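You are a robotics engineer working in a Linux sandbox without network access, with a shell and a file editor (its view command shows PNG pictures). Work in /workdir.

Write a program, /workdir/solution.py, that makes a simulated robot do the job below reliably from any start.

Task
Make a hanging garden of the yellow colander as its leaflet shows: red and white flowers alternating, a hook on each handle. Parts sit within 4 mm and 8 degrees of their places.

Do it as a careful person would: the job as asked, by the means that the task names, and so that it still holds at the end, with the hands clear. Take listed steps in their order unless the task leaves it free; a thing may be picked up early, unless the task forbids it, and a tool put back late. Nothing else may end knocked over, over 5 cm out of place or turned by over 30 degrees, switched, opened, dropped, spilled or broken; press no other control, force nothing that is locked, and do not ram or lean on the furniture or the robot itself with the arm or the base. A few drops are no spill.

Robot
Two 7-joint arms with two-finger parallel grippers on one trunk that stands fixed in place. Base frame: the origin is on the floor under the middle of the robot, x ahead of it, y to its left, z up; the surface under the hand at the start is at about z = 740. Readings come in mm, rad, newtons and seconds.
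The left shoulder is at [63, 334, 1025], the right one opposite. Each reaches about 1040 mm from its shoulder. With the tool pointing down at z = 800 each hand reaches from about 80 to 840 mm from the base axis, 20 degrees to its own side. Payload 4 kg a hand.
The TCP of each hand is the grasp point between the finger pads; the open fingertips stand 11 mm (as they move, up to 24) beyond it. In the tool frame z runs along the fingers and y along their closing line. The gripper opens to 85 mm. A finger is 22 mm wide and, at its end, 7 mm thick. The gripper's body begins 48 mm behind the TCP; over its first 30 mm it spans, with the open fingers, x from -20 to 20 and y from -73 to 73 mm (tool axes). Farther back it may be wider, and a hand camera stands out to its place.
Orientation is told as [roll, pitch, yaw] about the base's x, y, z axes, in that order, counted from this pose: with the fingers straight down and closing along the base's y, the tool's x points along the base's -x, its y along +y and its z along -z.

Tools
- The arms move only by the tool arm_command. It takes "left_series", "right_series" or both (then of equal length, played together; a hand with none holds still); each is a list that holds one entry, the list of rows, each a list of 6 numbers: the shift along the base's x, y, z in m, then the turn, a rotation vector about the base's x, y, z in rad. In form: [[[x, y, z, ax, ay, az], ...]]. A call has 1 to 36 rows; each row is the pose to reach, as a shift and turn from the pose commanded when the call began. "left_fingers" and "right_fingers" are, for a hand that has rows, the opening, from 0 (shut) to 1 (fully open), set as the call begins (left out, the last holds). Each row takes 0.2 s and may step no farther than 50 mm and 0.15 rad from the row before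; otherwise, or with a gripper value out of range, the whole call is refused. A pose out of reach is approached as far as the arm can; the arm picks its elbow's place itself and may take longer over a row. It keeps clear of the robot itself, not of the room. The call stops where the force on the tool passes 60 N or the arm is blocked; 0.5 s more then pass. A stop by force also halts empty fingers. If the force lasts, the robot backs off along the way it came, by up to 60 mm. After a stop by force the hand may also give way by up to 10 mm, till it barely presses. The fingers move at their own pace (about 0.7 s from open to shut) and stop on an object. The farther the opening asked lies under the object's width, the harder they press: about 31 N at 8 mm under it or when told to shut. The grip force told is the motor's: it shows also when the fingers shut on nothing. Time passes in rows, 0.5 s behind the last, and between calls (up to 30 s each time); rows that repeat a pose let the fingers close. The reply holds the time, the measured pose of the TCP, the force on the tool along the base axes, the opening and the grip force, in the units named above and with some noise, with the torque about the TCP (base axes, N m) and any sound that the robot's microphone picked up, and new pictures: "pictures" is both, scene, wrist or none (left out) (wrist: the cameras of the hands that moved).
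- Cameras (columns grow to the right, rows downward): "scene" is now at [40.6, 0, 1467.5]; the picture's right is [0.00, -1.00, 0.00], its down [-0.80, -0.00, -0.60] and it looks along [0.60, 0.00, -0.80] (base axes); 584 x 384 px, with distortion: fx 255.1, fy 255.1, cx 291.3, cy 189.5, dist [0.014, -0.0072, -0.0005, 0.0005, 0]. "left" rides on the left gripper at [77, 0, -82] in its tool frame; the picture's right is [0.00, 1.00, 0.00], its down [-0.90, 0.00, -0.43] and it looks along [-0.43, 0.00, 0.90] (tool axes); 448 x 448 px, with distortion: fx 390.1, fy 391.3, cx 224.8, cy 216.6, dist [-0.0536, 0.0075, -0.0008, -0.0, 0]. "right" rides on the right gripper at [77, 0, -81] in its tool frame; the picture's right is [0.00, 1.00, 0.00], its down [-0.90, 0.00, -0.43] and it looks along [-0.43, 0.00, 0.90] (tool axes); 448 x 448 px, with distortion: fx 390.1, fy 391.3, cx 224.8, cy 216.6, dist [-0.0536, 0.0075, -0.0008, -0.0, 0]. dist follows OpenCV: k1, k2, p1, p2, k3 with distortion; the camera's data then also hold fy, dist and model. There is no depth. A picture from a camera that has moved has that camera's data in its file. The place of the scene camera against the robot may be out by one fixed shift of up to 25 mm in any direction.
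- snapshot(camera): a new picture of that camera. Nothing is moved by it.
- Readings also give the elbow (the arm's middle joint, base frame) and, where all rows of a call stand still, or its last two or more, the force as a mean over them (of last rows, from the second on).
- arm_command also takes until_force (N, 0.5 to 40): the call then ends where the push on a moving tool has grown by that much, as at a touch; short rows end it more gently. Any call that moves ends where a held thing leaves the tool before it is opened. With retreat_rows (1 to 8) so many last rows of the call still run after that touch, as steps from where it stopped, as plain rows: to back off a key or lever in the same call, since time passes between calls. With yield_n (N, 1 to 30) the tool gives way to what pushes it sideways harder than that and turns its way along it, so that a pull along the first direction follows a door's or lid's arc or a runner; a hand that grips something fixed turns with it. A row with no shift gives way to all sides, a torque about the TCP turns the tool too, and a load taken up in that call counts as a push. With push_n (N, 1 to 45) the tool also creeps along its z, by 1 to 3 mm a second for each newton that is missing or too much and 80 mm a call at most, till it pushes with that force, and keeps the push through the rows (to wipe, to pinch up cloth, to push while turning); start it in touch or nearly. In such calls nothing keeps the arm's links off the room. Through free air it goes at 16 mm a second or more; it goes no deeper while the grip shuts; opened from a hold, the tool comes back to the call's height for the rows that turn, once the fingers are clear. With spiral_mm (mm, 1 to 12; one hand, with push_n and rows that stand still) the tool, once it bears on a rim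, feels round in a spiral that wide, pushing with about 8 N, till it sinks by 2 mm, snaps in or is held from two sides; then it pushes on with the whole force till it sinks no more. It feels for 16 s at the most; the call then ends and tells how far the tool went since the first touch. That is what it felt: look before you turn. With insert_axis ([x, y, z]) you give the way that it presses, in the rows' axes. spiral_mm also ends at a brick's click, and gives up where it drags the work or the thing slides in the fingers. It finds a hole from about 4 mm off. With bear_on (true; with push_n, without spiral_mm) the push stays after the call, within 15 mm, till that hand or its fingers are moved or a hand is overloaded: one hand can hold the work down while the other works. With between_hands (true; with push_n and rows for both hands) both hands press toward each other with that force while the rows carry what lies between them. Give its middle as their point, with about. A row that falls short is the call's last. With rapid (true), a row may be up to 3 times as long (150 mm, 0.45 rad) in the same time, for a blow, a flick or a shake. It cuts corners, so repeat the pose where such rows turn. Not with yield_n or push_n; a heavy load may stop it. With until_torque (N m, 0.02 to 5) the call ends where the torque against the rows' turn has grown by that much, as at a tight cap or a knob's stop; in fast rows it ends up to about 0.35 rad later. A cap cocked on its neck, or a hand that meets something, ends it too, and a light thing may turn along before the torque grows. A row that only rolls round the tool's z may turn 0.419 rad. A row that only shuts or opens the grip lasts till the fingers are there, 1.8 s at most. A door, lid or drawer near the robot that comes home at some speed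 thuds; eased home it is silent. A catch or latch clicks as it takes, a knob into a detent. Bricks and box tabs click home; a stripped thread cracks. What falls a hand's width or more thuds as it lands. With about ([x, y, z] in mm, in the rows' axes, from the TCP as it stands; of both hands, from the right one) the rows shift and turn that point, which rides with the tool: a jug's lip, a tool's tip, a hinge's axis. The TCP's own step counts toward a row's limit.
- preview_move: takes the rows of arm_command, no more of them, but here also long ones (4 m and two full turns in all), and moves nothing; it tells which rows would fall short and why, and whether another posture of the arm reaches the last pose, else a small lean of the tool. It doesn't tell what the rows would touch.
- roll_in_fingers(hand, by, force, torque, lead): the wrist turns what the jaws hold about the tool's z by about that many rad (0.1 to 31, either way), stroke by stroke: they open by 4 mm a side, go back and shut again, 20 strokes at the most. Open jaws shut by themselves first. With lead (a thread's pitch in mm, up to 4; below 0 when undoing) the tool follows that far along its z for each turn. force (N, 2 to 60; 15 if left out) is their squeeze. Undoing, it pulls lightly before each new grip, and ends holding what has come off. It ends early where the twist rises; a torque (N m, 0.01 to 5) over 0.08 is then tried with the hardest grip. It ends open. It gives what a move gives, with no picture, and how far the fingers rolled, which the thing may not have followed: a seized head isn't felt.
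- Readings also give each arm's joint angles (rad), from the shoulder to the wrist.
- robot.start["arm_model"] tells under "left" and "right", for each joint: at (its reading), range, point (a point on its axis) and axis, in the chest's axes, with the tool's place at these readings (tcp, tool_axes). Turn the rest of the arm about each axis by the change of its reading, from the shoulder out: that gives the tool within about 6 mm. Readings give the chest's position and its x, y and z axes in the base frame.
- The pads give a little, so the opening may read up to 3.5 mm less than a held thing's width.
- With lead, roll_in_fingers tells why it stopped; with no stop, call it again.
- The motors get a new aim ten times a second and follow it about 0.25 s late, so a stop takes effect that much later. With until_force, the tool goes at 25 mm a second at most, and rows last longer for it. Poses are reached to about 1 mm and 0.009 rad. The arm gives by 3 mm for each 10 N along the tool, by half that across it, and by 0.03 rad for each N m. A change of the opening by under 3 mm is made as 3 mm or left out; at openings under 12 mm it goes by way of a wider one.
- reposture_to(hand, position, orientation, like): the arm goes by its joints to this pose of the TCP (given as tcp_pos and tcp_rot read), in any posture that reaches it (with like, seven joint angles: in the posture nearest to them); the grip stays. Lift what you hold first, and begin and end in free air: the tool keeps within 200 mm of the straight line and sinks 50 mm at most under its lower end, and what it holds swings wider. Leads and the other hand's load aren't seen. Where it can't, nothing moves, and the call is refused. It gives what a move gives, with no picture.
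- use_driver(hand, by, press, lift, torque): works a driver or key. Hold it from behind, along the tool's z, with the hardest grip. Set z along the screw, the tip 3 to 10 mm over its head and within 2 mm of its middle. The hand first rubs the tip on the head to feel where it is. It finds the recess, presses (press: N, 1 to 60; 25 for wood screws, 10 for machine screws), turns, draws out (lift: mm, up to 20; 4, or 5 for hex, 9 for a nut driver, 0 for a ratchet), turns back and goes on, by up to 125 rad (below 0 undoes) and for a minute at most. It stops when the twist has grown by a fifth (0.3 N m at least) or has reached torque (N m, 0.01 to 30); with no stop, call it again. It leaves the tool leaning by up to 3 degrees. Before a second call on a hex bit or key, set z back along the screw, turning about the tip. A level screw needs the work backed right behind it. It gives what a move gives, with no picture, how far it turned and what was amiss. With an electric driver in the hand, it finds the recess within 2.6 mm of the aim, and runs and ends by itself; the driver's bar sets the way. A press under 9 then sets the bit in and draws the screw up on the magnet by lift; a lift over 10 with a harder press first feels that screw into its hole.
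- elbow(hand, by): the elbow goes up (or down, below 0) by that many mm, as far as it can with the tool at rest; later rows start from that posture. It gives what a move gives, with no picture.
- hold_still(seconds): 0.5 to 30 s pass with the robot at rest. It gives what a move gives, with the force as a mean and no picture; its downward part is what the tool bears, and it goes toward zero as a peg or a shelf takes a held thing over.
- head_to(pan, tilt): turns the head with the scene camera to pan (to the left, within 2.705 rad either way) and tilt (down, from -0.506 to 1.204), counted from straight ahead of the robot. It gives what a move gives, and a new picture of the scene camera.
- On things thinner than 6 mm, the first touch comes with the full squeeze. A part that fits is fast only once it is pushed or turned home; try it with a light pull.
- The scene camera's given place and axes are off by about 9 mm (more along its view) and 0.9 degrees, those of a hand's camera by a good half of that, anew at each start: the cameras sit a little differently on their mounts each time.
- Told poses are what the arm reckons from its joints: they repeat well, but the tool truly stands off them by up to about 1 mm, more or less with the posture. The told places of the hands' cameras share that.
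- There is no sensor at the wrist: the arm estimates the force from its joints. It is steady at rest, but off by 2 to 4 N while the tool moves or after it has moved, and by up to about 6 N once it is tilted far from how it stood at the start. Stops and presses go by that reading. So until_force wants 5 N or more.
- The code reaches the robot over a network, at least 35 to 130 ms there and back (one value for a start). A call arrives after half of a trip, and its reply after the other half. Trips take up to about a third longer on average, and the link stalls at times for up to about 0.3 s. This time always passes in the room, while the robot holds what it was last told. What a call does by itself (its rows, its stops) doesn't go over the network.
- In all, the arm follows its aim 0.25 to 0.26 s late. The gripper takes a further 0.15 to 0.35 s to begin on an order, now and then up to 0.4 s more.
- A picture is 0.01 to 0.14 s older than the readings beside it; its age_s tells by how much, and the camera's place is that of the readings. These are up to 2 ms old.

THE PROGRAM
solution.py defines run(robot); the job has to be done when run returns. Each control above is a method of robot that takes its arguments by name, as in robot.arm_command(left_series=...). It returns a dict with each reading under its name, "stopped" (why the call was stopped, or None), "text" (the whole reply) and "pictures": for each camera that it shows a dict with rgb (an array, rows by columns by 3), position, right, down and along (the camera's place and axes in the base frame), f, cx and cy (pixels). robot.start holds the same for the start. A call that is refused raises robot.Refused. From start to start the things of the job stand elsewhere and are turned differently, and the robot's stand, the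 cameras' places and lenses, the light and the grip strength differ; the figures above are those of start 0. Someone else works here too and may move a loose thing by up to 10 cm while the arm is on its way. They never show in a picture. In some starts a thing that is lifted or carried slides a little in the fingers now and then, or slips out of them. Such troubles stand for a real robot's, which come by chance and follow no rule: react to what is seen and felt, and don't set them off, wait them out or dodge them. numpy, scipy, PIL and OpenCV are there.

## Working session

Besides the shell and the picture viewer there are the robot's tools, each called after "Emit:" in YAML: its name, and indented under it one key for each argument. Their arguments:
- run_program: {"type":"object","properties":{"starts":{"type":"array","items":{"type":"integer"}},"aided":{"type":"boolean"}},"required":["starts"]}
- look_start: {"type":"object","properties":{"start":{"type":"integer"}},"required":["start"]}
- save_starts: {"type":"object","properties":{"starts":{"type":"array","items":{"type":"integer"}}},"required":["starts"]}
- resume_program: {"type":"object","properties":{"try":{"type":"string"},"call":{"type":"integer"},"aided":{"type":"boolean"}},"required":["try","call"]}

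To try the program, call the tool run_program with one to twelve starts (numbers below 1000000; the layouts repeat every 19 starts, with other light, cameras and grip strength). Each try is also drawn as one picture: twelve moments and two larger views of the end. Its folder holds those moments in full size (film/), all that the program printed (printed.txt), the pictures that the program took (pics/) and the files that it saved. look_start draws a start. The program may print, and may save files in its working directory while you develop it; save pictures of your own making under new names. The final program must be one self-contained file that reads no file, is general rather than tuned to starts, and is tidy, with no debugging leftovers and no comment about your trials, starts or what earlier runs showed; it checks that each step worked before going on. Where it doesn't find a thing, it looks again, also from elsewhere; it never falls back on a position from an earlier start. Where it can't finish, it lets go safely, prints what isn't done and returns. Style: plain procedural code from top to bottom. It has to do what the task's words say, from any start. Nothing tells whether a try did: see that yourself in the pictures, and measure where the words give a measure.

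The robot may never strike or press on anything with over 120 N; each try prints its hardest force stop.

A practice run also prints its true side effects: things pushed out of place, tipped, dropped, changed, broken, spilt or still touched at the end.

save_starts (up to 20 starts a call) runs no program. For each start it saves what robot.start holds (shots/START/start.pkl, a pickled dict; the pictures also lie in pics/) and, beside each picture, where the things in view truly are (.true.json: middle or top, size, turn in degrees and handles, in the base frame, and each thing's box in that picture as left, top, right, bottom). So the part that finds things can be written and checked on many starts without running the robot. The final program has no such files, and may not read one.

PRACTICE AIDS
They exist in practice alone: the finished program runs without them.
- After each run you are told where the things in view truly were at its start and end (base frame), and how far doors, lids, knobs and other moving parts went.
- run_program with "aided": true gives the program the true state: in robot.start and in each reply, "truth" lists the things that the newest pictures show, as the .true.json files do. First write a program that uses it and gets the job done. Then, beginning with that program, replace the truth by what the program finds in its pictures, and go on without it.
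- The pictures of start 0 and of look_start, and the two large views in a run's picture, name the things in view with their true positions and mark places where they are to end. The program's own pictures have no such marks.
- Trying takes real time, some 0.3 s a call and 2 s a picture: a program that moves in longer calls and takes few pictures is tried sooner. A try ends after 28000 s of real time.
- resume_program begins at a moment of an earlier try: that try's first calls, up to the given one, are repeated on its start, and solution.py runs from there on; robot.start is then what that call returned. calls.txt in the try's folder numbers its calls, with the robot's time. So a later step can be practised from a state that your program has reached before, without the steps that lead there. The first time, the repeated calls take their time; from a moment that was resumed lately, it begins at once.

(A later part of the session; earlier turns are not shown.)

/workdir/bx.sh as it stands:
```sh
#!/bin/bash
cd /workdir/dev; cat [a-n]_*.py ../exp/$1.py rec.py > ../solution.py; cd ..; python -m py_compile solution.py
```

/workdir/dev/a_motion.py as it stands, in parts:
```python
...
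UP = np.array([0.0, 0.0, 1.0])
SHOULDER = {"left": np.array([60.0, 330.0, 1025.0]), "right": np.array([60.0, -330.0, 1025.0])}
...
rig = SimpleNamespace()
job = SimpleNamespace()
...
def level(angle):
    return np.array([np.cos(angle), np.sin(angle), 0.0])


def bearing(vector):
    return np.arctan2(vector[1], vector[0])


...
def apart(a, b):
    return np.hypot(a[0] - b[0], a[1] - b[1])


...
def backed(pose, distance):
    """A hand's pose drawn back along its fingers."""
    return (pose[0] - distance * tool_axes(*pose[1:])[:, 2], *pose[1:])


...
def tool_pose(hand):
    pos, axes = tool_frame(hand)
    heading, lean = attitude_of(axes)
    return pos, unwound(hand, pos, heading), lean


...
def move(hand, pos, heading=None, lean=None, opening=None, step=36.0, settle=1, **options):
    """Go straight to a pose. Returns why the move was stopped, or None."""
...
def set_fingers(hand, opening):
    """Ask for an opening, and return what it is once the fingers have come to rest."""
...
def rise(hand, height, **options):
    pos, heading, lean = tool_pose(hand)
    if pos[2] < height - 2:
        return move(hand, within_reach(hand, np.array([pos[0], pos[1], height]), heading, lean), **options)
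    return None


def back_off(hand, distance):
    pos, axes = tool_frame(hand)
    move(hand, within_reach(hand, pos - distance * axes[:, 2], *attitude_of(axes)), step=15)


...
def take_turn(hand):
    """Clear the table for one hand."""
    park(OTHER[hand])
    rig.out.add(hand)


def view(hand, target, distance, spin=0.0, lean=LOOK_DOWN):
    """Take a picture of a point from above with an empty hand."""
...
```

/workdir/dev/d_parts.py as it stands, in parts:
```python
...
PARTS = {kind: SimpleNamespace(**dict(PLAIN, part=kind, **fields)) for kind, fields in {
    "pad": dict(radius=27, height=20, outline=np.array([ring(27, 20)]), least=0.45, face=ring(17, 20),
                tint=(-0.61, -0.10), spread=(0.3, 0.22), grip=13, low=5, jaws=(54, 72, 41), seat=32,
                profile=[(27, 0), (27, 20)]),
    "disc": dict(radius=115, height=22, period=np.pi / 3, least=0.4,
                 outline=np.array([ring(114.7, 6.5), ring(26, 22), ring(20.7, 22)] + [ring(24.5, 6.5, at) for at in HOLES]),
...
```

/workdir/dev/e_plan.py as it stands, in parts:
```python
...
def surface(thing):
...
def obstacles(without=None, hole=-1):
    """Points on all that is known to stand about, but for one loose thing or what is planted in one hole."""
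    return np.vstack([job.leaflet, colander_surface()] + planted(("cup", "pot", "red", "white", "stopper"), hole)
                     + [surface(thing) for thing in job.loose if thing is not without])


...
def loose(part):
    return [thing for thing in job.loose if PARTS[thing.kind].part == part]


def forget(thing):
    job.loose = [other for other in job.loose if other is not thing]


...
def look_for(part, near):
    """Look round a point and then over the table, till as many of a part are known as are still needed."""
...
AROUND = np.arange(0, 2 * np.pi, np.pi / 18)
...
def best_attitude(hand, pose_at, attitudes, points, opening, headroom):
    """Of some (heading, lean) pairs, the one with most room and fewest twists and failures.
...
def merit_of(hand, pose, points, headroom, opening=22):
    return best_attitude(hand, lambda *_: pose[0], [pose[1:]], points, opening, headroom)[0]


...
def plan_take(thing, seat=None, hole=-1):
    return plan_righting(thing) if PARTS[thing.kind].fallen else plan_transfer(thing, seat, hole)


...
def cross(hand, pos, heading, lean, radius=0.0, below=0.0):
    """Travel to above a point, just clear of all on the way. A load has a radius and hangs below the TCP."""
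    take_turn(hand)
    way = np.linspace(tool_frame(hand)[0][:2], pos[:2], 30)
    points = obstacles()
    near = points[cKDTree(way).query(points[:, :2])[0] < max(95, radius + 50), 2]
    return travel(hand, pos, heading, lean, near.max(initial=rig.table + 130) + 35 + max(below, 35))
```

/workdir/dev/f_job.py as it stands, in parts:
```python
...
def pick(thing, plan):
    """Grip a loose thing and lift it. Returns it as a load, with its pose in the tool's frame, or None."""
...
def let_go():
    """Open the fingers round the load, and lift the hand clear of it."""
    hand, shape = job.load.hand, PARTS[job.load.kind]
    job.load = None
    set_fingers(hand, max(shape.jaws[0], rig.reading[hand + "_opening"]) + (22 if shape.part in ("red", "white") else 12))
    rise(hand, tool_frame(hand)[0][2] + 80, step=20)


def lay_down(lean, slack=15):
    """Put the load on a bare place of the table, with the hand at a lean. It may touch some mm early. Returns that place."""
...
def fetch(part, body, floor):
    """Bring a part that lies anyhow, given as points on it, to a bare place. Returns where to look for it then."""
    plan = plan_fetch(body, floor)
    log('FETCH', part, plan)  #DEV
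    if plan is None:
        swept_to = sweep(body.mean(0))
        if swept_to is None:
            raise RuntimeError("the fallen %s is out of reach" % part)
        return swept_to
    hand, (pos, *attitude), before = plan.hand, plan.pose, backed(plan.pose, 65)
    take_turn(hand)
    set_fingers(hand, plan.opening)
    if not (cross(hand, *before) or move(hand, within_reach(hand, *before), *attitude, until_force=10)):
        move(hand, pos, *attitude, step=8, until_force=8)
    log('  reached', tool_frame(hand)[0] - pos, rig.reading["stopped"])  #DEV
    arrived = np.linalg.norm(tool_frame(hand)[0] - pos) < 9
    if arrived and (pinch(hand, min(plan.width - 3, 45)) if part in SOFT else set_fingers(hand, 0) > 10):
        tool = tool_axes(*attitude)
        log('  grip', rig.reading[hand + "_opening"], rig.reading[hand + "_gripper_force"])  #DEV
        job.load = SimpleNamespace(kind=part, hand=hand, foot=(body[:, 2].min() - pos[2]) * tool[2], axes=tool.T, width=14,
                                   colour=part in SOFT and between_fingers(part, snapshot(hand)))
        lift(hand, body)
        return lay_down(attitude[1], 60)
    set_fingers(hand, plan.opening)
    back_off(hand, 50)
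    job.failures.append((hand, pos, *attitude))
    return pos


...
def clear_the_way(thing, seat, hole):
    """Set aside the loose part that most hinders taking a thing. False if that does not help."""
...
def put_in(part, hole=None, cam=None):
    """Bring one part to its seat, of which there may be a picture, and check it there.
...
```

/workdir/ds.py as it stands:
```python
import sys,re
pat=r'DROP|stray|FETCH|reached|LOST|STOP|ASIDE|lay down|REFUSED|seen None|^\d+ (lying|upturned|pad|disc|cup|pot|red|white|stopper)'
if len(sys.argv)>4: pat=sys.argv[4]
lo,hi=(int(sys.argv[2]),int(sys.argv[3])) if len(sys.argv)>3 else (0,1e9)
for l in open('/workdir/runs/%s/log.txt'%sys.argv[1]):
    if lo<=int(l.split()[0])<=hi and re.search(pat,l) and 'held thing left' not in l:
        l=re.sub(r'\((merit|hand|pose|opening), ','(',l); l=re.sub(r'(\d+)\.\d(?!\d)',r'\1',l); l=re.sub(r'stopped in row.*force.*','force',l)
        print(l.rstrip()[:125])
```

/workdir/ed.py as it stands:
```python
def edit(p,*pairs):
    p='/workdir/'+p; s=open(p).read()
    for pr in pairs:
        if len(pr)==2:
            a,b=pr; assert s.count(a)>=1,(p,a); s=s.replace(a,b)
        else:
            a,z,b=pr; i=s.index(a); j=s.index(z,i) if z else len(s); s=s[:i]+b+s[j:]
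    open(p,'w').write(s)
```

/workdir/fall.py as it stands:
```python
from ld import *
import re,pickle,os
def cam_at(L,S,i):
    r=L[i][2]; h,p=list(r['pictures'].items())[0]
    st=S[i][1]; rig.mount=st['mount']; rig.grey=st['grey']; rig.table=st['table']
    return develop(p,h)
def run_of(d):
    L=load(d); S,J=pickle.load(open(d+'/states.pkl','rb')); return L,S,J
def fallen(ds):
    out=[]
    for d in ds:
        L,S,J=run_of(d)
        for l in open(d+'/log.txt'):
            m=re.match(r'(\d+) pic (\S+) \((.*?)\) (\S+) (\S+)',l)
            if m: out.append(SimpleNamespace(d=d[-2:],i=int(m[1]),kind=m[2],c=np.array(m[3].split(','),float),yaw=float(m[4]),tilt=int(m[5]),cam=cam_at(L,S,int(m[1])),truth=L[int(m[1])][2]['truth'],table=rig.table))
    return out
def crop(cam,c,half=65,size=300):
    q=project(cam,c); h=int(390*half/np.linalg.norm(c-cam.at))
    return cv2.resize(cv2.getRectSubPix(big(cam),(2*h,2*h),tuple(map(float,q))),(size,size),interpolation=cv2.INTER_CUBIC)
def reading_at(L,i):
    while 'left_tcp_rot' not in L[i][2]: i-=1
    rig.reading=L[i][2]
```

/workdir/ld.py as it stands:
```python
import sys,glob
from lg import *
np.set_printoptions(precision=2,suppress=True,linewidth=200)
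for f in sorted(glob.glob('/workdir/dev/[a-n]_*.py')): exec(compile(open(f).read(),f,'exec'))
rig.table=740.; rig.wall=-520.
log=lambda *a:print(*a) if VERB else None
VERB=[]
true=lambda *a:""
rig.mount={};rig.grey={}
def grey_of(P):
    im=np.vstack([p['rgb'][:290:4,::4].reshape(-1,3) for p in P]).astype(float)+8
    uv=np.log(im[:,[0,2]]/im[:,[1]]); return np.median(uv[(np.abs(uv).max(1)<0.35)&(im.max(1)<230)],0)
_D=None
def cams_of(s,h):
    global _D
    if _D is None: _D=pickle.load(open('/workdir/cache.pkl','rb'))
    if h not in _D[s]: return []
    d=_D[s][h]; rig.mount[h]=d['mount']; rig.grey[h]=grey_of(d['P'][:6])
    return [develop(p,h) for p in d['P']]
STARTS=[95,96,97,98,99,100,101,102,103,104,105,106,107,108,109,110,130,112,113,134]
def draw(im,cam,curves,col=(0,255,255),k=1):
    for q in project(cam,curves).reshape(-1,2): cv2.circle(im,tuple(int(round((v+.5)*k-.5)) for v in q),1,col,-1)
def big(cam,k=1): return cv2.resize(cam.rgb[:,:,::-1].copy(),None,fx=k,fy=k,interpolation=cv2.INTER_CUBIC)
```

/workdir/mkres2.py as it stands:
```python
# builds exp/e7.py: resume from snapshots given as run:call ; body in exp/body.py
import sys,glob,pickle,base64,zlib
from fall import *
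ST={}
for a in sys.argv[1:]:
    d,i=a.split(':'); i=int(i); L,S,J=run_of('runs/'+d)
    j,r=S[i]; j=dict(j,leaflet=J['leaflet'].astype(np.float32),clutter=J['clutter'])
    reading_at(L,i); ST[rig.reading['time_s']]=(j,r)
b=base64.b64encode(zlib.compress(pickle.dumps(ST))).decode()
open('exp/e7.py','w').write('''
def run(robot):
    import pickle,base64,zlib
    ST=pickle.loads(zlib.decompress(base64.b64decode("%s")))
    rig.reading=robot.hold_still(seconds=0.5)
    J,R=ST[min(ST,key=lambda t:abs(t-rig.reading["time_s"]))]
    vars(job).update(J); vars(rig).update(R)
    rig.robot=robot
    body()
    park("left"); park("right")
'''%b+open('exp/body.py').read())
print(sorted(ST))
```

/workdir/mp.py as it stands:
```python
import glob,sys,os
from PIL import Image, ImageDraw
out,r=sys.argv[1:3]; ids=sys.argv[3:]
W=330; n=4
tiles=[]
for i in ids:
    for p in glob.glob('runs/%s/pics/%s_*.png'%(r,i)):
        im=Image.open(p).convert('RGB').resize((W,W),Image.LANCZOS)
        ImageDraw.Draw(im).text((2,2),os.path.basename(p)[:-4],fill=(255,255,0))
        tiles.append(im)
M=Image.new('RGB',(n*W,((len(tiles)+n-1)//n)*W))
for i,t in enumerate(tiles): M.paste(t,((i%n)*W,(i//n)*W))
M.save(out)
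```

View /workdir/runs/054_start80/film.png

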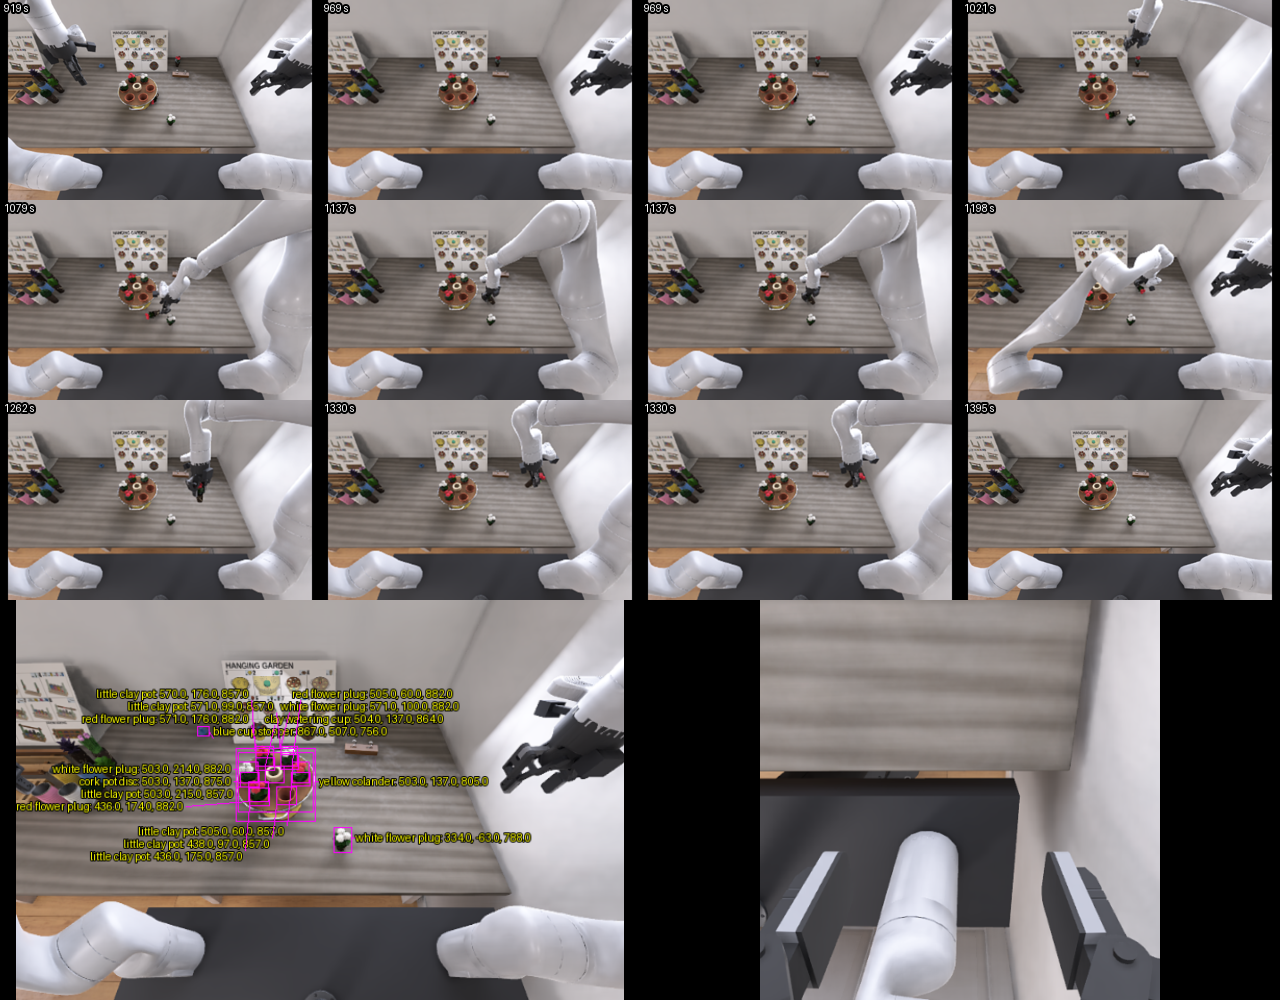

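```bash
cd /workdir && python mp.py /tmp/s80d.png 054_start80 734 740 745 754 771 776 788 801 804 830 837 846; python ds.py 054_start80 100 216 '.' | cut -c1-160
```

```text
101   looked (right, 480.00, -89.00, 0.52, 0.44) ((lying red, [514 -67], 0.46))
101 lying red 4 [514 -67] right [34 0] 0.05 1.43 22.44 16.56 1122.40
106   seen ([-0 -0 0], 0.40)
108   close [0 -0 0] 0.45 T[-1 0 -15] yaw 90 tilt 79
112   grip 42.00 1.20 [0 -0 -0]
114   lay down [600 -149 789] 0.35 1.43
118   held 3351 9701 T[-15 -5 -55] yaw 36 tilt 29
120   laid [0 0 -1] None
127   looked (right, 600.00, -149.00, 0.32, 0.44) ((lying red, [604 -149], 0.50))
127 lying red 4 [604 -149] left [204 0] -0.35 1.03 21.99 16.11 1177.00
136   seen ([-0 0 0], 0.41)
138   close [-0 0 0] 0.43 T[-0 0 -15] yaw 75 tilt 79
142   grip 41.60 1.00 [-0 -0 -0]
144   lay down [390 -179 790] 3.67 1.03
148   held 9729 4223 T[-1 -0 -42] yaw 59 tilt 64
150   laid [-0 0 -1] None
160   looked (right, 390.00, -179.00, 0.43, 0.44) ((lying red, [384 -181], 0.45))
160 lying red 4 [384 -181] right [31 0] -0.35 1.03 25.78 19.90 1240.00
165   seen ([-0 0 0], 0.39)
167   close [0 -0 0] 0.43 T[-1 0 -15] yaw 87 tilt 79
172   grip 41.60 0.80 [0 -0 -0]
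174   lay down [450 -149 790] 2.09 1.03
176   held 2152 5579 T[-2 -1 -33] yaw 58 tilt 58
176   lay down [450 -269 790] 4.71 1.03
180   held 8543 5579 T[-0 10 -53] yaw -67 tilt 50
182   laid [0 0 -1] None
189   looked (right, 450.00, -269.00, 0.16, 0.44) ((lying red, [448 -271], 0.47))
189 lying red 4 [448 -271] right [93 0] -0.35 1.03 23.06 17.18 1294.90
194   seen ([0 0 0], 0.45)
196   close [-0 -1 0] 0.46 T[-0 0 -15] yaw -34 tilt 79
200   grip 40.70 1.10 [-0 0 0]
202   lay down [450 -269 790] 4.71 1.03
207   held 4788 4828 T[-0 21 -45] yaw 105 tilt 1
216   looked (right, 450.00, -269.00, 0.16, 0.44) ((red, [451 -273], 0.62))
216 red 4 [451 -273] right [10 80] 0.30 0.30 25.94 49.85 1356.90
```

View /tmp/s80d.png

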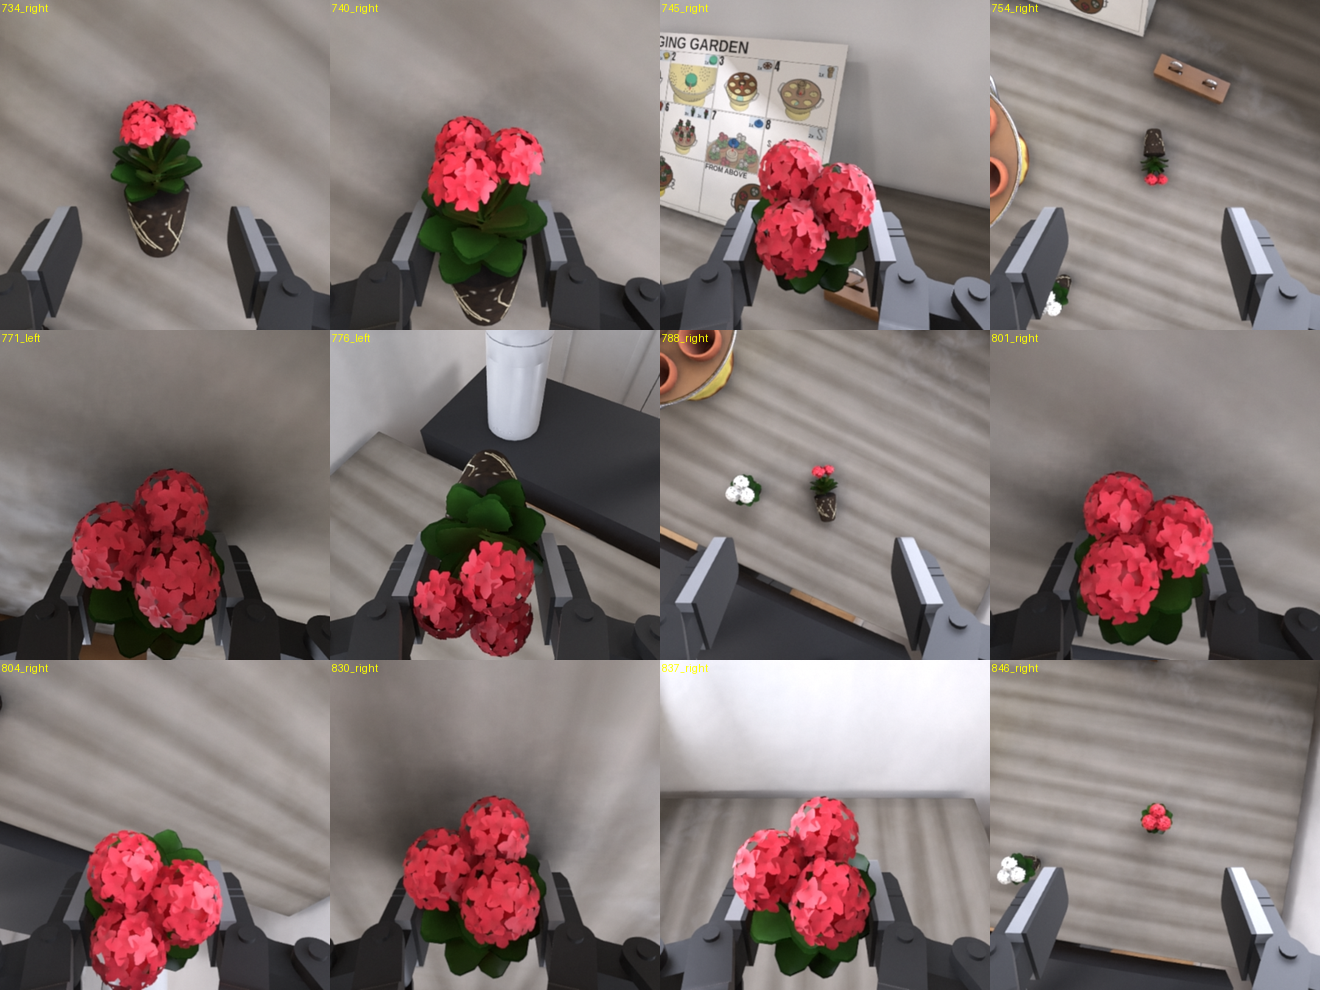

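```bash
cd /workdir && python - <<'EOF'
import glob,re
for f in sorted(glob.glob('runs/0[3-5]*/log.txt')):
    L=open(f).read().splitlines(); out=[]
    for i,l in enumerate(L):
        m=re.match(r'\d+ lying (red|white) \S+ \[.*?\] (\w+) \[.*?\] (\S+) (\S+)',l)
        if m:
            g=h=None; 
            for k in L[i+1:i+12]:
                if re.match(r'\d+ (lying|red|white)',k): break
                a=re.search(r'grip (\S+) (\S+)',k); g=g or (a and a[1]+'/'+a[2])
                a=re.search(r'held.*tilt (\d+)',k); h=(a and a[1]) or h
            nxt=next((k for k in L[i+1:] if re.search(r'looked.*(red|white)',k)),'')
            out.append('(%s>%s %s t%s %s)'%(m[3],m[4],g,h,'LY' if 'lying' in nxt else 'up'))
    if out: print(f[5:-8],' '.join(out))
EOF
```

```text
030_start11 (0.95>-0.43 None tNone LY) (0.95>-0.43 None tNone LY) (0.95>-0.43 None tNone LY) (0.55>0.55 44.40/1.40 t79 LY) (-0.25>1.13 44.40/1.00 t52 LY) (-0.25>1.13 44.90/0.50 t33 LY) (-0.35>1.03 44.00/0.80 t47 LY) (-0.35>1.03 44.40/1.10 t48 LY) (-0.35>1.03 44.40/0.60 t54 LY) (-0.35>1.03 44.00/1.40 t41 LY) (-0.35>1.03 44.40/0.90 t41 LY) (-0.35>1.03 44.40/0.90 t35 LY) (-0.35>1.03 44.90/0.00 t46 LY) (-0.35>1.03 44.00/1.00 t43 up)
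032_start11 (-0.35>1.03 42.00/1.70 t5 up)
033_start35 (-0.35>1.03 41.90/1.90 t3 up)
034_start40 (-0.35>1.03 42.00/1.50 tNone up)
034_start43 (-0.05>1.33 41.70/1.70 tNone up)
035_start7 (0.05>0.05 40.30/3.30 t0 LY) (-0.15>1.23 41.70/2.00 t0 LY)
036_start1 (-0.25>1.13 None tNone up) (-0.05>1.33 42.10/1.60 t1 up)
037_start58 (0.55>0.55 41.50/1.80 tNone LY) (-0.15>1.23 41.50/1.10 tNone LY) (0.95>-0.43 41.90/1.20 tNone up)
037_start61 (-0.05>1.33 41.40/1.80 tNone up)
039_start61 (-0.25>1.13 41.40/0.10 tNone LY) (-0.35>1.03 41.00/0.50 tNone LY) (-0.35>1.03 41.40/0.80 tNone LY) (-0.35>1.03 41.00/0.00 tNone LY) (-0.35>1.03 42.20/2.30 tNone up)
045_start61 (-0.25>1.13 41.00/1.50 tNone up)
046_start63 (-0.35>1.03 42.20/2.60 tNone up)
046_start68 (-0.35>1.03 42.00/1.80 tNone up)
046_start69 (-0.05>1.33 42.40/2.50 tNone up)
046_start70 (-0.35>1.03 42.20/1.80 tNone up)
054_start80 (0.05>1.43 42.00/1.20 t29 LY) (-0.35>1.03 41.60/1.00 t64 LY) (-0.35>1.03 41.60/0.80 t50 LY) (-0.35>1.03 40.70/1.10 t1 up)
```

```bash
cd /workdir && cat > exp/body.py <<'EOF'
def where(part, near, hand):
    view(hand, near, 450)
    T=[t for t in REC.log[-1][2]['truth'] if _NAMES[part] in t['name']]
    t=min(T,key=lambda t:apart(t['centre'],near)); return np.array(t['centre'],float),t['tilt']

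def shove(part, angle, lying, to):
    look_for(part, job.at)
    for _ in range(3):
        plan,thing=max(((p,t) for t in loose(part) for p in [plan_take(t)] if p),key=lambda q:q[0].merit)
        if pick(thing,plan): break
        look_for(part, thing.at)
    hand=plan.hand
    spots=[]
    for a in angle:
        spot=job.at+172*level(a)
        lean=plan.lean+(0.75 if lying else 0)
        m,pos,h,_=best_attitude(hand,lambda h,t: spot+(PARTS[part].grip*(0.8 if lying else 1)+4)*UP,[(h,lean) for h in AROUND if not lying or abs(np.cos(h-a))<0.55],obstacles(),70,90)
        spots.append((m+min(60,cKDTree(np.vstack([surface(t) for t in job.loose])[:,:2]).query(spot[:2])[0]),a,pos,h))
    m,a,pos,h=max(spots,key=lambda s:s[0])
    log('X place',part,m,a)
    cross(hand,pos,h,lean,30,100); move(hand,pos+40*UP,h,lean); move(hand,pos,h,lean,step=8,until_force=7); let_go(); set_fingers(hand,85)
    c,tilt=where(part,pos*(1,1,0)+rig.table*UP,hand); a=bearing(c-job.at)
    log('X lies',part,c-job.at,tilt)
    pts=obstacles(); pts=pts[(np.abs(np.linalg.norm((pts - job.at)[:, :2], axis=1) - 133) > 14) | (pts[:, 2] > rig.table + 120)]
    best=[]
    for hd,lean,sl in product(SHOULDER,(-0.8,0.8,1.0,1.1),(0,0.15,-0.15,0.3,-0.3)):
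        way=[backed((job.at+r*level(a)+15*UP,a+np.pi*(lean>0)+sl,lean),22) for r in (apart(c,job.at)+60,to+24)]
        best.append((min(merit_of(hd,p,pts,0,25) for p in way)-20*abs(sl),hd,way))
    m,hand,way=max(best,key=lambda b:b[0]); log('X push',m,hand)
    if m>-20:
        take_turn(hand); set_fingers(hand,25)
        cross(hand,*way[0]); move(hand,*way[0],until_force=10); move(hand,*way[1],step=8,until_force=6); back_off(hand,90); rise(hand,rig.table+200); set_fingers(hand,85)
    c,tilt=where(part,job.at+190*level(a),hand)
    log('X under',part,c-job.at,apart(c,job.at),tilt)

def body():
    job.swept=[]
    L,R=np.radians([70,90,105]),np.radians([255,270,285,300])
    def trial(part,hole,angles,lying,to):
        try: shove(part,angles,lying,to)
        except Exception as e:
            log('X shove failed',part,_tb.format_exc()[-200:])
            if job.load: lay_down(0.3)
        try: put_in(part,hole); log('X done',part)
        except RuntimeError as e: log('X FAILED',part,e)
    trial('pad',None,L,False,98)
    put_in('disc')
    trial('cup',None,L,True,95)
    trial('pot',0,R,True,98)
    trial('white',0,R,True,95)
    trial('stopper',None,L,False,95)
EOF
for s in 62 64 66; do python ds.py 046_start$s 0 100 | head -2; done; python ds.py 052_start80 0 100 | head -1; grep -n snapshot runs/052_start80/calls.txt | sed -n 22,26p
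```

```text
84 pad None [864 214] left [320 310] 0.45 0.45 24.89 39.67 172.70
83 pad None [818 502] left [10 330] 0.30 0.30 25.90 51.49 169.20
94 pad None [815 583] left [20 330] 0.30 0.30 25.95 51.54 189.20
83 pad None [707 273] left [0 310] 0.30 0.30 25.83 51.29 170.60
83 pad None [737 361] left [0 340] 0.30 0.30 25.91 51.37 165.70
81:81 163.2 s snapshot
83:83 165.8 s snapshot
89:89 174.0 s snapshot
91:91 179.0 s snapshot
99:99 187.5 s snapshot
```

```bash
cd /workdir && python mkres2.py 052_start80:83 046_start64:83; ./bx.sh e7
```

```text
[165.7, 169.2]
```

Emit:
resume_program:
  try: "046_start64"
  call: 83
  aided: true

```text
start 64: the program ran to its end; ended at 1095 s after 454 calls; force stops 0; side effects: cp lid is still touched; picture: runs/055_start64/film.png
truly, at the start (base frame, mm): yellow colander middle [547.0, 55.0, 805.0], turned -93.0 degrees; cork pot disc middle [490.0, 434.0, 751.0], turned -114.0 degrees; clay watering cup middle [768.0, 336.0, 780.0], turned 55.0 degrees; round drain pad middle [819.0, 502.0, 750.0], turned -61.0 degrees; white flower plug middle [565.0, -351.0, 788.0], turned 18.0 degrees; red flower plug middle [388.0, -291.0, 788.0], turned -176.0 degrees; little clay pot middle [372.0, -155.0, 767.0], turned 156.0 degrees; white flower plug middle [665.0, -511.0, 788.0], turned -90.0 degrees; little clay pot middle [740.0, 22.0, 767.0], turned 65.0 degrees; red flower plug middle [627.0, -256.0, 788.0], turned -140.0 degrees; little clay pot middle [822.0, -319.0, 767.0], turned 43.0 degrees; large steel hook middle [731.0, -266.0, 770.0], turned -104.0 degrees; little clay pot middle [613.0, -162.0, 767.0], turned 91.0 degrees; red flower plug middle [407.0, -452.0, 788.0], turned 122.0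 degrees; little clay pot middle [738.0, -147.0, 767.0], turned -103.0 degrees; little clay pot middle [528.0, -175.0, 767.0], turned 152.0 degrees
truly, at the end (base frame, mm): yellow colander middle [629.0, -124.0, 830.0], turned -91.0 degrees; blue cup stopper middle [298.0, -360.0, 1075.0], turned 93.0 degrees; cork pot disc middle [694.0, -119.0, 854.0], turned -139.0 degrees; clay watering cup middle [655.0, 99.0, 762.0], turned -131.0 degrees; round drain pad middle [685.0, -90.0, 766.0], turned -71.0 degrees; white flower plug middle [545.0, -295.0, 768.0], turned 140.0 degrees; red flower plug middle [388.0, -291.0, 788.0], turned -176.0 degrees; little clay pot middle [316.0, -480.0, 763.0], turned 115.0 degrees; white flower plug middle [665.0, -511.0, 788.0], turned -90.0 degrees; little clay pot middle [558.0, -269.0, 763.0], turned 143.0 degrees; red flower plug middle [679.0, -260.0, 773.0], turned -123.0 degrees; little clay pot middle [822.0, -319.0, 767.0], turned 43.0 degrees; little clay pot middle [615.0, -215.0, 767.0], turned 103.0 degrees; red flower plug middle [407.0, -452.0, 788.0], turned 122.0 degrees; little clay pot middle [759.0, -172.0, 767.0], turned -92.0 degrees; little clay pot middle [533.0, -209.0, 763.0], turned 179.0 degrees
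```

```bash
cd /workdir && cp final_051.py solution.py; python ds.py 055_start64 0 999 'X |UNDER.*\(\[|SWE|near|DROP|stray|FETCH|reached|LOST|STOP|ASIDE|lay down|seen None|^\d+ (lying|red|white|pad|disc|cup|pot|stopper)' | head -60
```

```text
25 X place pad 43.94 1.22
38 X lies pad [62 159 10] 0
38 X push 19.56 left
52 X under pad [38 87 10] 95.92 0
69 pad None [587 142] left [340 330] 0.30 0.30 -16.01 9.58 303.70
69 ASIDE ((kind, stopper), (at, [746 103 739]), (yaw, 0.00), (score, 0.59)) -16.01 False
74   seen None
81 pad None [587 141] right [40 40] 0.30 0.30 -16.07 9.48 323.50
81 ASIDE ((kind, stopper), (at, [746 102 739]), (yaw, 0.00), (score, 0.58)) -16.07 False
110 X done pad
110 disc None [490 433] left [10 312] 0.30 0.30 25.87 51.21 367.40
151 X place cup 43.86 1.22
163 X lies cup [89 138 22] 84
163 X push 19.63 left
177 X under cup [49 77 22] 92.48 84
197 FETCH cup None
197 SWEEP [65 73 23] None
197 X FAILED cup the fallen cup is out of reach
209 X place pot 19.92 4.97
223 X lies pot [81 -179 27] 0
223 X push -inf left
228 X under pot [81 -179 27] 196.94 0
230 pot 0 [372 -156] right [10 90] 0.30 0.30 25.32 49.07 622.30
265 X FAILED pot the colander was lost from sight
282 X place white -12.25 4.97
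294 X lies white [85 -178 52] 0
294 X push -inf left
299 X under white [85 -178 52] 197.73 0
301 white 0 [820 -415] right [320 40] 0.30 0.30 24.83 50.32 772.50
341 X FAILED white the colander was lost from sight
354 X place stopper 44.77 1.83
366 X lies stopper [-47 161 17] 0
366 X push 21.18 left
382 X under stopper [-28 98 17] 102.81 0
416 stopper None [497 32] right [40 30] 0.30 0.30 -16.00 9.59 1014.20
416 ASIDE ((kind, lying cup), (at, [548 26 739]), (yaw, 2.71), (score, 0.62)) -16.00 False
451 X FAILED stopper the colander was lost from sight
```

View /workdir/runs/055_start64/film.png

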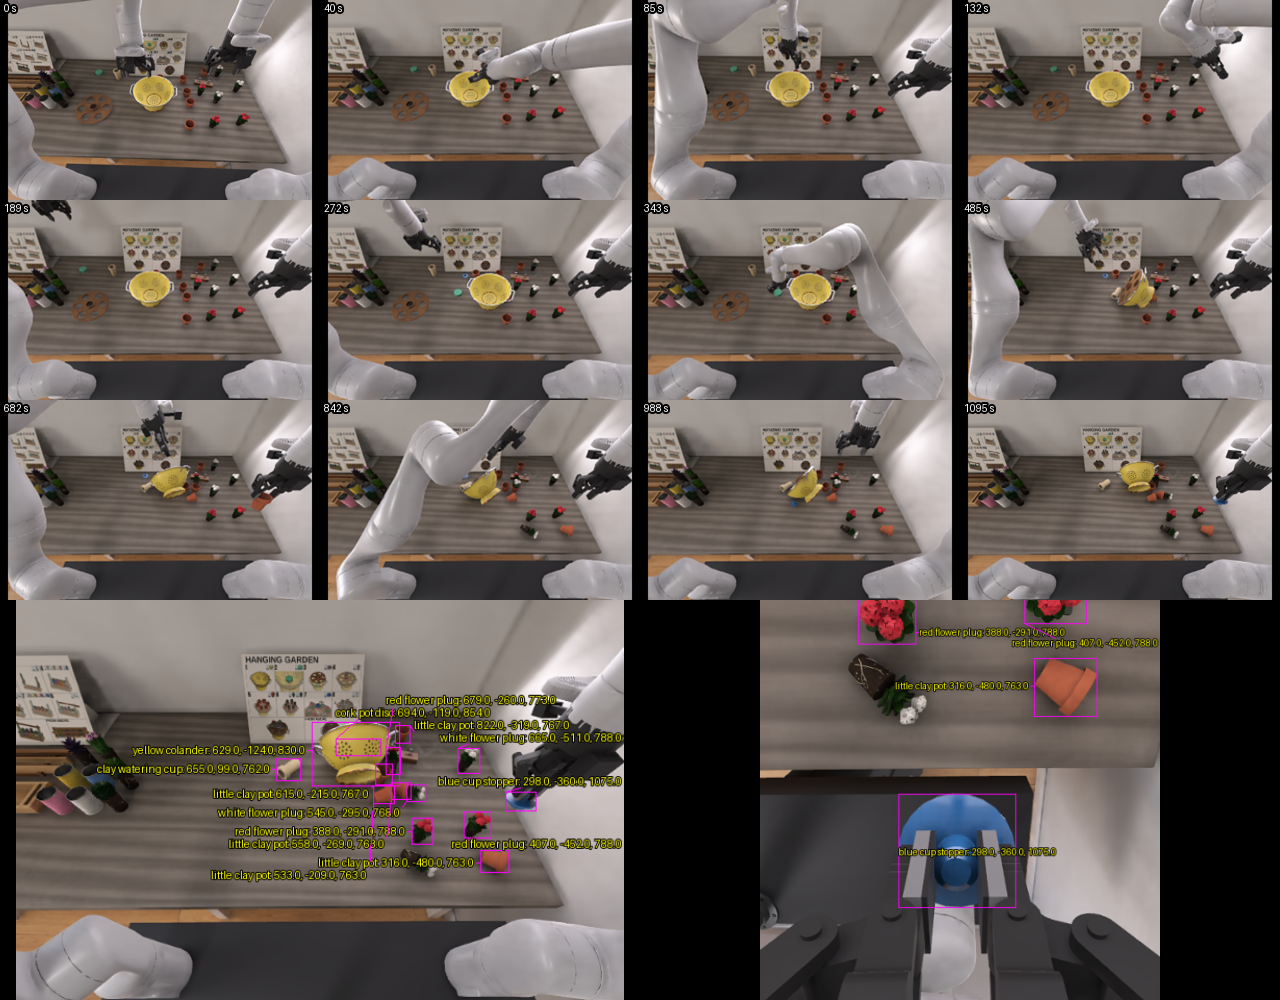

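```bash
cd /workdir && cat > t55.py <<'EOF'
from fall import *
L,S,J=run_of('runs/055_start64')
for i,(n,k,r) in enumerate(L):
    if not (24<=i<=53 or 150<=i<=180): continue
    s=''
    if 'left_tcp_rot' in r and n!='snapshot':
        rig.reading=r; p,h,t=tool_pose('left'); s='%s h%.2f l%.2f op%.0f F%s J%s %s'%(p.round(),h,t,r['left_opening'],np.round(r['left_contact_force']),np.round(r.get('left_joint angles',r.get('left_joint_angles',[])),1),(r['stopped'] or '')[:25])
    T=[t for t in r.get('truth') or [] if 'colander' in t['name']]
    if n=='snapshot' or (s and (len(k.get('left_series',[[1]*9])[0])>1)): print(i,n[:4],s,[(t['centre'],t['tilt']) for t in T])
EOF
python t55.py
```

```text
24 snap  [([547.0, 55.0, 805.0], 0)]
25 arm_ [812. 582. 817.] h0.35 l0.30 op43 F[-0.  0. -0.] J[-0.3  1.2  0.   0.6 -0.   1.1 -0. ]  [([547.0, 55.0, 805.0], 0)]
26 arm_ [ 781.  572. 1006.] h0.35 l0.30 op43 F[0. 1. 1.] J[-0.3  1.   0.   0.4 -0.   1.5 -0. ]  [([547.0, 55.0, 805.0], 0)]
27 repo [ 694.  394. 1007.] h0.08 l0.30 op43 F[-2.  2. -1.] J[-0.1  0.6 -0.   1.2  0.   1.   0. ]  [([547.0, 55.0, 805.0], 0)]
28 repo [ 606.  216. 1006.] h-0.17 l0.30 op43 F[0. 2. 0.] J[ 0.2  0.4  0.   1.5  0.   0.9 -0. ]  [([547.0, 55.0, 805.0], 0)]
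29 arm_ [606. 216. 797.] h-0.17 l0.30 op43 F[-0.  2.  2.] J[ 0.2  0.7  0.   1.8  0.   0.4 -0. ]  [([542.0, 32.0, 831.0], 31)]
30 arm_ [606. 215. 767.] h-0.17 l0.30 op43 F[-1.  3. -0.] J[ 0.2  0.8  0.   1.8  0.   0.3 -0.1] stopped in row 6 (left ha [([544.0, 34.0, 836.0], 44)]
31 arm_ [606. 215. 767.] h-0.18 l0.30 op66 F[1. 4. 0.] J[ 0.2  0.8  0.   1.8  0.   0.3 -0.1]  [([541.0, 26.0, 835.0], 42)]
33 arm_ [606. 215. 847.] h-0.18 l0.30 op66 F[0. 1. 0.] J[ 0.2  0.6  0.   1.7  0.   0.5 -0.1]  [([525.0, -66.0, 805.0], 0)]
34 arm_ [606. 215. 847.] h-0.18 l0.30 op85 F[0. 1. 0.] J[ 0.2  0.6  0.   1.7  0.   0.5 -0.1]  [([525.0, -66.0, 805.0], 0)]
36 arm_ [ 606.  215. 1010.] h-0.18 l0.30 op85 F[-0.  1.  1.] J[ 0.2  0.4  0.   1.5  0.   0.9 -0. ]  [([525.0, -66.0, 805.0], 0)]
37 repo [ 574.  222. 1084.] h-0.21 l0.44 op85 F[ 1.  1. -0.] J[ 0.2  0.2 -0.   1.6  0.   0.9  0. ]  [([525.0, -66.0, 805.0], 0)]
38 snap  [([525.0, -66.0, 805.0], 0)]
39 arm_ [ 574.  222. 1083.] h-0.21 l0.44 op26 F[ 1.  1. -0.] J[ 0.2  0.2 -0.   1.6  0.   0.9  0. ]  [([525.0, -66.0, 805.0], 0)]
41 repo [636. 287. 940.] h-1.79 l0.40 op26 F[ 2.  1. -1.] J[-0.1  0.8 -0.   1.  -0.4  1.4  2. ]  [([525.0, -66.0, 805.0], 0)]
42 repo [636. 288. 940.] h-1.80 l1.00 op26 F[ 2.  2. -2.] J[-0.3  1.1 -0.   0.8 -0.8  1.8  2.2]  [([525.0, -66.0, 805.0], 0)]
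43 arm_ [636. 287. 766.] h-1.80 l1.00 op26 F[ 1.  2. -1.] J[-0.3  1.4 -0.   0.8 -0.8  1.6  2.4]  [([525.0, -66.0, 805.0], 0)]
44 arm_ [596. 186. 767.] h-1.79 l1.01 op26 F[ 1.  3. -2.] J[-0.2  1.2 -0.1  1.2 -0.8  1.3  2.4]  [([525.0, -66.0, 805.0], 0)]
45 arm_ [613. 261. 815.] h-1.79 l1.01 op26 F[ 2.  2. -0.] J[-0.3  1.2 -0.   1.1 -0.8  1.5  2.4]  [([525.0, -66.0, 805.0], 0)]
46 arm_ [613. 260. 940.] h-1.79 l1.01 op26 F[ 1.  2. -1.] J[-0.3  1.  -0.1  1.  -0.8  1.7  2.2]  [([525.0, -66.0, 805.0], 0)]
47 arm_ [612. 260. 940.] h-1.79 l1.01 op85 F[ 1.  3. -0.] J[-0.3  1.  -0.1  1.  -0.8  1.7  2.2]  [([525.0, -66.0, 805.0], 0)]
49 arm_ [ 613.  260. 1010.] h-1.78 l1.00 op85 F[ 1.  3. -2.] J[-0.3  0.9 -0.1  1.  -0.8  1.8  2.1]  [([525.0, -66.0, 805.0], 0)]
50 repo [ 613.  260. 1010.] h-1.79 l0.40 op85 F[ 1.  1. -2.] J[-0.1  0.7 -0.   1.  -0.4  1.5  1.9]  [([525.0, -66.0, 805.0], 0)]
51 repo [ 584.  236. 1082.] h-0.18 l0.44 op85 F[-1.  0. -0.] J[ 0.2  0.2  0.   1.6 -0.   0.9  0. ]  [([525.0, -66.0, 805.0], 0)]
52 snap  [([525.0, -66.0, 805.0], 0)]
53 repo [ 520.   71. 1152.] h-0.51 l0.44 op85 F[-2.  2. -1.] J[ 0.5  0.2 -0.   1.4  0.   1.1 -0. ]  [([525.0, -66.0, 805.0], 0)]
151 arm_ [763. 336. 876.] h0.00 l0.31 op50 F[-1.  1. -2.] J[-0.   0.9  0.   1.1 -0.   0.9  0. ]  [([525.0, -66.0, 805.0], 0)]
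152 arm_ [ 763.  336. 1006.] h0.00 l0.30 op50 F[-0.  1. -1.] J[-0.   0.8  0.   0.9 -0.   1.2  0. ]  [([525.0, -66.0, 805.0], 0)]
153 repo [ 584.   95. 1006.] h-0.34 l1.05 op50 F[ 1.  1. -1.] J[ 0.5  0.3  0.   2.2 -0.3 -0.5  0.2]  [([525.0, -66.0, 805.0], 0)]
154 arm_ [584.  97. 843.] h-0.35 l1.05 op50 F[2. 1. 2.] J[ 0.4  0.8 -0.   2.3 -0.1 -1.1  0. ]  [([525.0, -78.0, 828.0], 25)]
155 arm_ [584.  95. 802.] h-0.35 l1.06 op50 F[-0.  3.  3.] J[ 0.5  1.  -0.   2.3 -0.1 -1.2  0. ]  [([553.0, -51.0, 834.0], 60)]
156 arm_ [584.  95. 801.] h-0.35 l1.05 op62 F[0. 1. 1.] J[ 0.5  1.  -0.   2.3 -0.1 -1.2  0. ]  [([553.0, -51.0, 834.0], 60)]
158 arm_ [584.  96. 881.] h-0.35 l1.05 op62 F[ 0.  1. -0.] J[ 0.5  0.7 -0.   2.3 -0.2 -0.9  0.1]  [([553.0, -51.0, 834.0], 60)]
159 arm_ [584.  96. 881.] h-0.35 l1.05 op85 F[ 0.  2. -0.] J[ 0.5  0.7 -0.   2.3 -0.2 -0.9  0.1]  [([553.0, -51.0, 834.0], 60)]
161 arm_ [ 584.   95. 1010.] h-0.35 l1.05 op85 F[0. 2. 0.] J[ 0.5  0.3  0.   2.2 -0.2 -0.5  0.2]  [([553.0, -51.0, 834.0], 60)]
162 repo [ 554.  109. 1083.] h-0.42 l0.44 op85 F[-0.  0. -2.] J[ 0.4  0.2  0.   1.6  0.   0.9 -0. ]  [([553.0, -51.0, 834.0], 60)]
163 snap  [([553.0, -51.0, 834.0], 60)]
164 arm_ [ 554.  109. 1083.] h-0.42 l0.44 op25 F[-0.  0. -2.] J[ 0.4  0.2  0.   1.6  0.   0.9 -0. ]  [([553.0, -51.0, 834.0], 60)]
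166 repo [655. 140. 940.] h-2.00 l0.40 op25 F[ 0.  2. -1.] J[ 0.1  0.9  0.   0.8 -0.4  1.5  1.9]  [([553.0, -51.0, 834.0], 60)]
167 repo [655. 140. 940.] h-1.99 l1.00 op25 F[ 1.  1. -2.] J[-0.1  1.2 -0.   0.5 -0.8  1.9  2. ]  [([553.0, -51.0, 834.0], 60)]
168 arm_ [655. 140. 767.] h-2.00 l1.00 op25 F[ 2.  2. -1.] J[-0.1  1.5 -0.1  0.5 -0.8  1.7  2.2]  [([553.0, -51.0, 834.0], 60)]
169 arm_ [597.  51. 767.] h-2.00 l1.00 op26 F[ 2.  3. -3.] J[ 0.   1.3 -0.1  1.  -0.9  1.4  2.3]  [([523.0, -115.0, 834.0], 60)]
170 arm_ [628. 120. 816.] h-1.99 l1.00 op25 F[ 2.  2. -3.] J[-0.1  1.3 -0.1  0.8 -0.8  1.6  2.2]  [([523.0, -115.0, 834.0], 60)]
171 arm_ [629. 120. 940.] h-1.99 l1.00 op25 F[1. 3. 0.] J[-0.1  1.1 -0.1  0.8 -0.8  1.7  2.1]  [([523.0, -115.0, 834.0], 60)]
172 arm_ [629. 120. 940.] h-1.99 l1.00 op85 F[1. 3. 0.] J[-0.1  1.1 -0.1  0.8 -0.8  1.7  2.1]  [([523.0, -115.0, 834.0], 60)]
174 arm_ [ 629.  120. 1010.] h-1.99 l1.00 op85 F[ 2.  2. -2.] J[-0.1  1.1 -0.1  0.7 -0.8  1.8  2. ]  [([523.0, -115.0, 834.0], 60)]
175 repo [ 629.  119. 1011.] h-1.99 l0.40 op85 F[-1.  2. -1.] J[ 0.2  0.8 -0.   0.8 -0.4  1.6  1.8]  [([523.0, -115.0, 834.0], 60)]
176 repo [ 598.  106. 1083.] h-0.39 l0.44 op85 F[0. 2. 0.] J[ 0.4  0.3  0.   1.4 -0.   0.9  0. ]  [([523.0, -115.0, 834.0], 60)]
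177 snap  [([523.0, -115.0, 834.0], 60)]
178 repo [ 500.  -45. 1153.] h-0.70 l0.44 op85 F[-1.  2. -0.] J[ 0.7  0.3 -0.   1.2  0.   1.2 -0. ]  [([523.0, -115.0, 834.0], 60)]
179 snap  [([523.0, -115.0, 834.0], 60)]
180 repo [ 434.  164. 1136.] h-0.47 l0.29 op85 F[-0.  2. -0.] J[ 0.5  0.   0.1  1.6 -0.   1.2  0.1]  [([523.0, -115.0, 834.0], 60)]
```

```bash
cd /workdir && sed -n '/^def put_in/,$p' dev/f_job.py | sed -n 18,45p; python - <<'EOF'
import glob,re
for f in sorted(glob.glob('runs/0[34]*/log.txt')):
    o=[]
    for l in open(f):
        m=re.match(r'(\d+) (pad|disc|cup|pot|red|white|stopper) \S+ \[(.*?)\] \w+ \[.*?\] \S+ \S+ (\S+)',l)
        if m and float(m[4])<10: o.append((int(m[1]),m[2],m[3],m[4]))
    if o: print(f[5:-8],o[:5])
EOF
```

```text
                near, cam = taken_to, view_seat(part, hole, min(rig.out))
                continue
        seat, corrections = seat_of(part, hole), corrections + bool(seated)
        plans = [(plan_take(thing, seat, hole), thing) for thing in ([seated] if seated else loose(part))]
        plan, thing = max((pair for pair in plans if pair[0]), default=(None, None),
                          key=lambda pair: pair[0].merit + 10 * (pair[0].hand in rig.out))
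        fallen = [thing for thing in loose(part) if PARTS[thing.kind].fallen]
        if fallen and not seated and (plan is None or plan.take_merit < -5):
            forget(fallen[0])
            near, cam = fetch(part, surface(fallen[0]), rig.table), None
            continue
        if plan is None:
            raise RuntimeError("no %s was found within reach" % part)
        log(thing.kind, hole, thing.at[:2], plan.hand, np.degrees([plan.heading, getattr(plan, 'put_heading', 0)]).round(), plan.lean, plan.put_lean, plan.take_merit, plan.merit, rig.reading["time_s"])  #DEV
        near, cam = thing.at, None
        if not seated and plan.take_merit < 10 and clear_the_way(thing, seat, hole):
            continue
        if not pick(thing, plan):
            job.failures.append((plan.hand, thing.at, plan.heading, plan.lean))
            cam = seated and view_seat(part, hole, plan.hand)
        elif PARTS[thing.kind].fallen:
            near = lay_down(plan.put_lean)
        elif set_in(plan.put_heading, hole):
            cam = snapshot(plan.hand)
            if part != "disc":
                follow_colander(cam)
        else:
            job.failures.append((plan.hand, seat, plan.put_heading, plan.lean))
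033_start20 [(81, 'pad', '891.5 323.6', '-16.02')]
035_start1 [(83, 'pad', '890.0 321.8', '-15.96'), (499, 'pot', '605.4 138.9', '-16.05'), (563, 'pot', '662.9 64.4', '-16.13'), (697, 'pot', '647.5 18.1', '-16.04')]
036_start1 [(83, 'pad', '890.3 322.1', '-16.02')]
037_start58 [(83, 'pad', '889.2 324.5', '-16.01')]
046_start67 [(307, 'pot', '753.6 -624.9', '-3.76')]
```

```bash
cd /workdir && python - <<'EOF'
from ed import edit
edit('dev/f_job.py',('''        fallen = [thing for thing in loose(part) if PARTS[thing.kind].fallen]
        if fallen and not seated and (plan is None or plan.take_merit < -5):
            forget(fallen[0])
            near, cam = fetch(part, surface(fallen[0]), rig.table), None
            continue
''','''        near, cam = thing.at if plan else near, None
        if plan and not seated and plan.take_merit < 10 and clear_the_way(thing, seat, hole):
            continue
        awkward = [thing for thing in loose(part) if PARTS[thing.kind].fallen or apart(thing.at, job.at) < 190]
        if awkward and PARTS[part].profile and not seated and (plan is None or plan.take_merit < -5):
            forget(awkward[0])
            near = fetch(part, surface(awkward[0]), rig.table)
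            continue
'''),('''        near, cam = thing.at, None
        if not seated and plan.take_merit < 10 and clear_the_way(thing, seat, hole):
            continue
''',''),
('"the fallen %s is out of reach"','"a %s lies out of reach"'))
s=open('exp/body.py').read()
s=s.replace("spot=job.at+172*level(a)\n        lean=plan.lean+(0.75 if lying else 0)","a,r=a\n        spot=job.at+r*level(a)\n        lean=plan.lean+(0.75 if lying else 0)")
s=s.replace("for a in angle:","for a in product(angle,(190,220,250)):")
s=s.replace("spots.append((m+min(60,","if m>15: spots.append((m-0.1*r+min(60,")
s=s.replace("if m>-20:","if m>5:")
open('exp/body.py','w').write(s)
EOF
python mkres2.py 052_start80:83 046_start64:83; ./bx.sh e7
```

```text
[165.7, 169.2]
```

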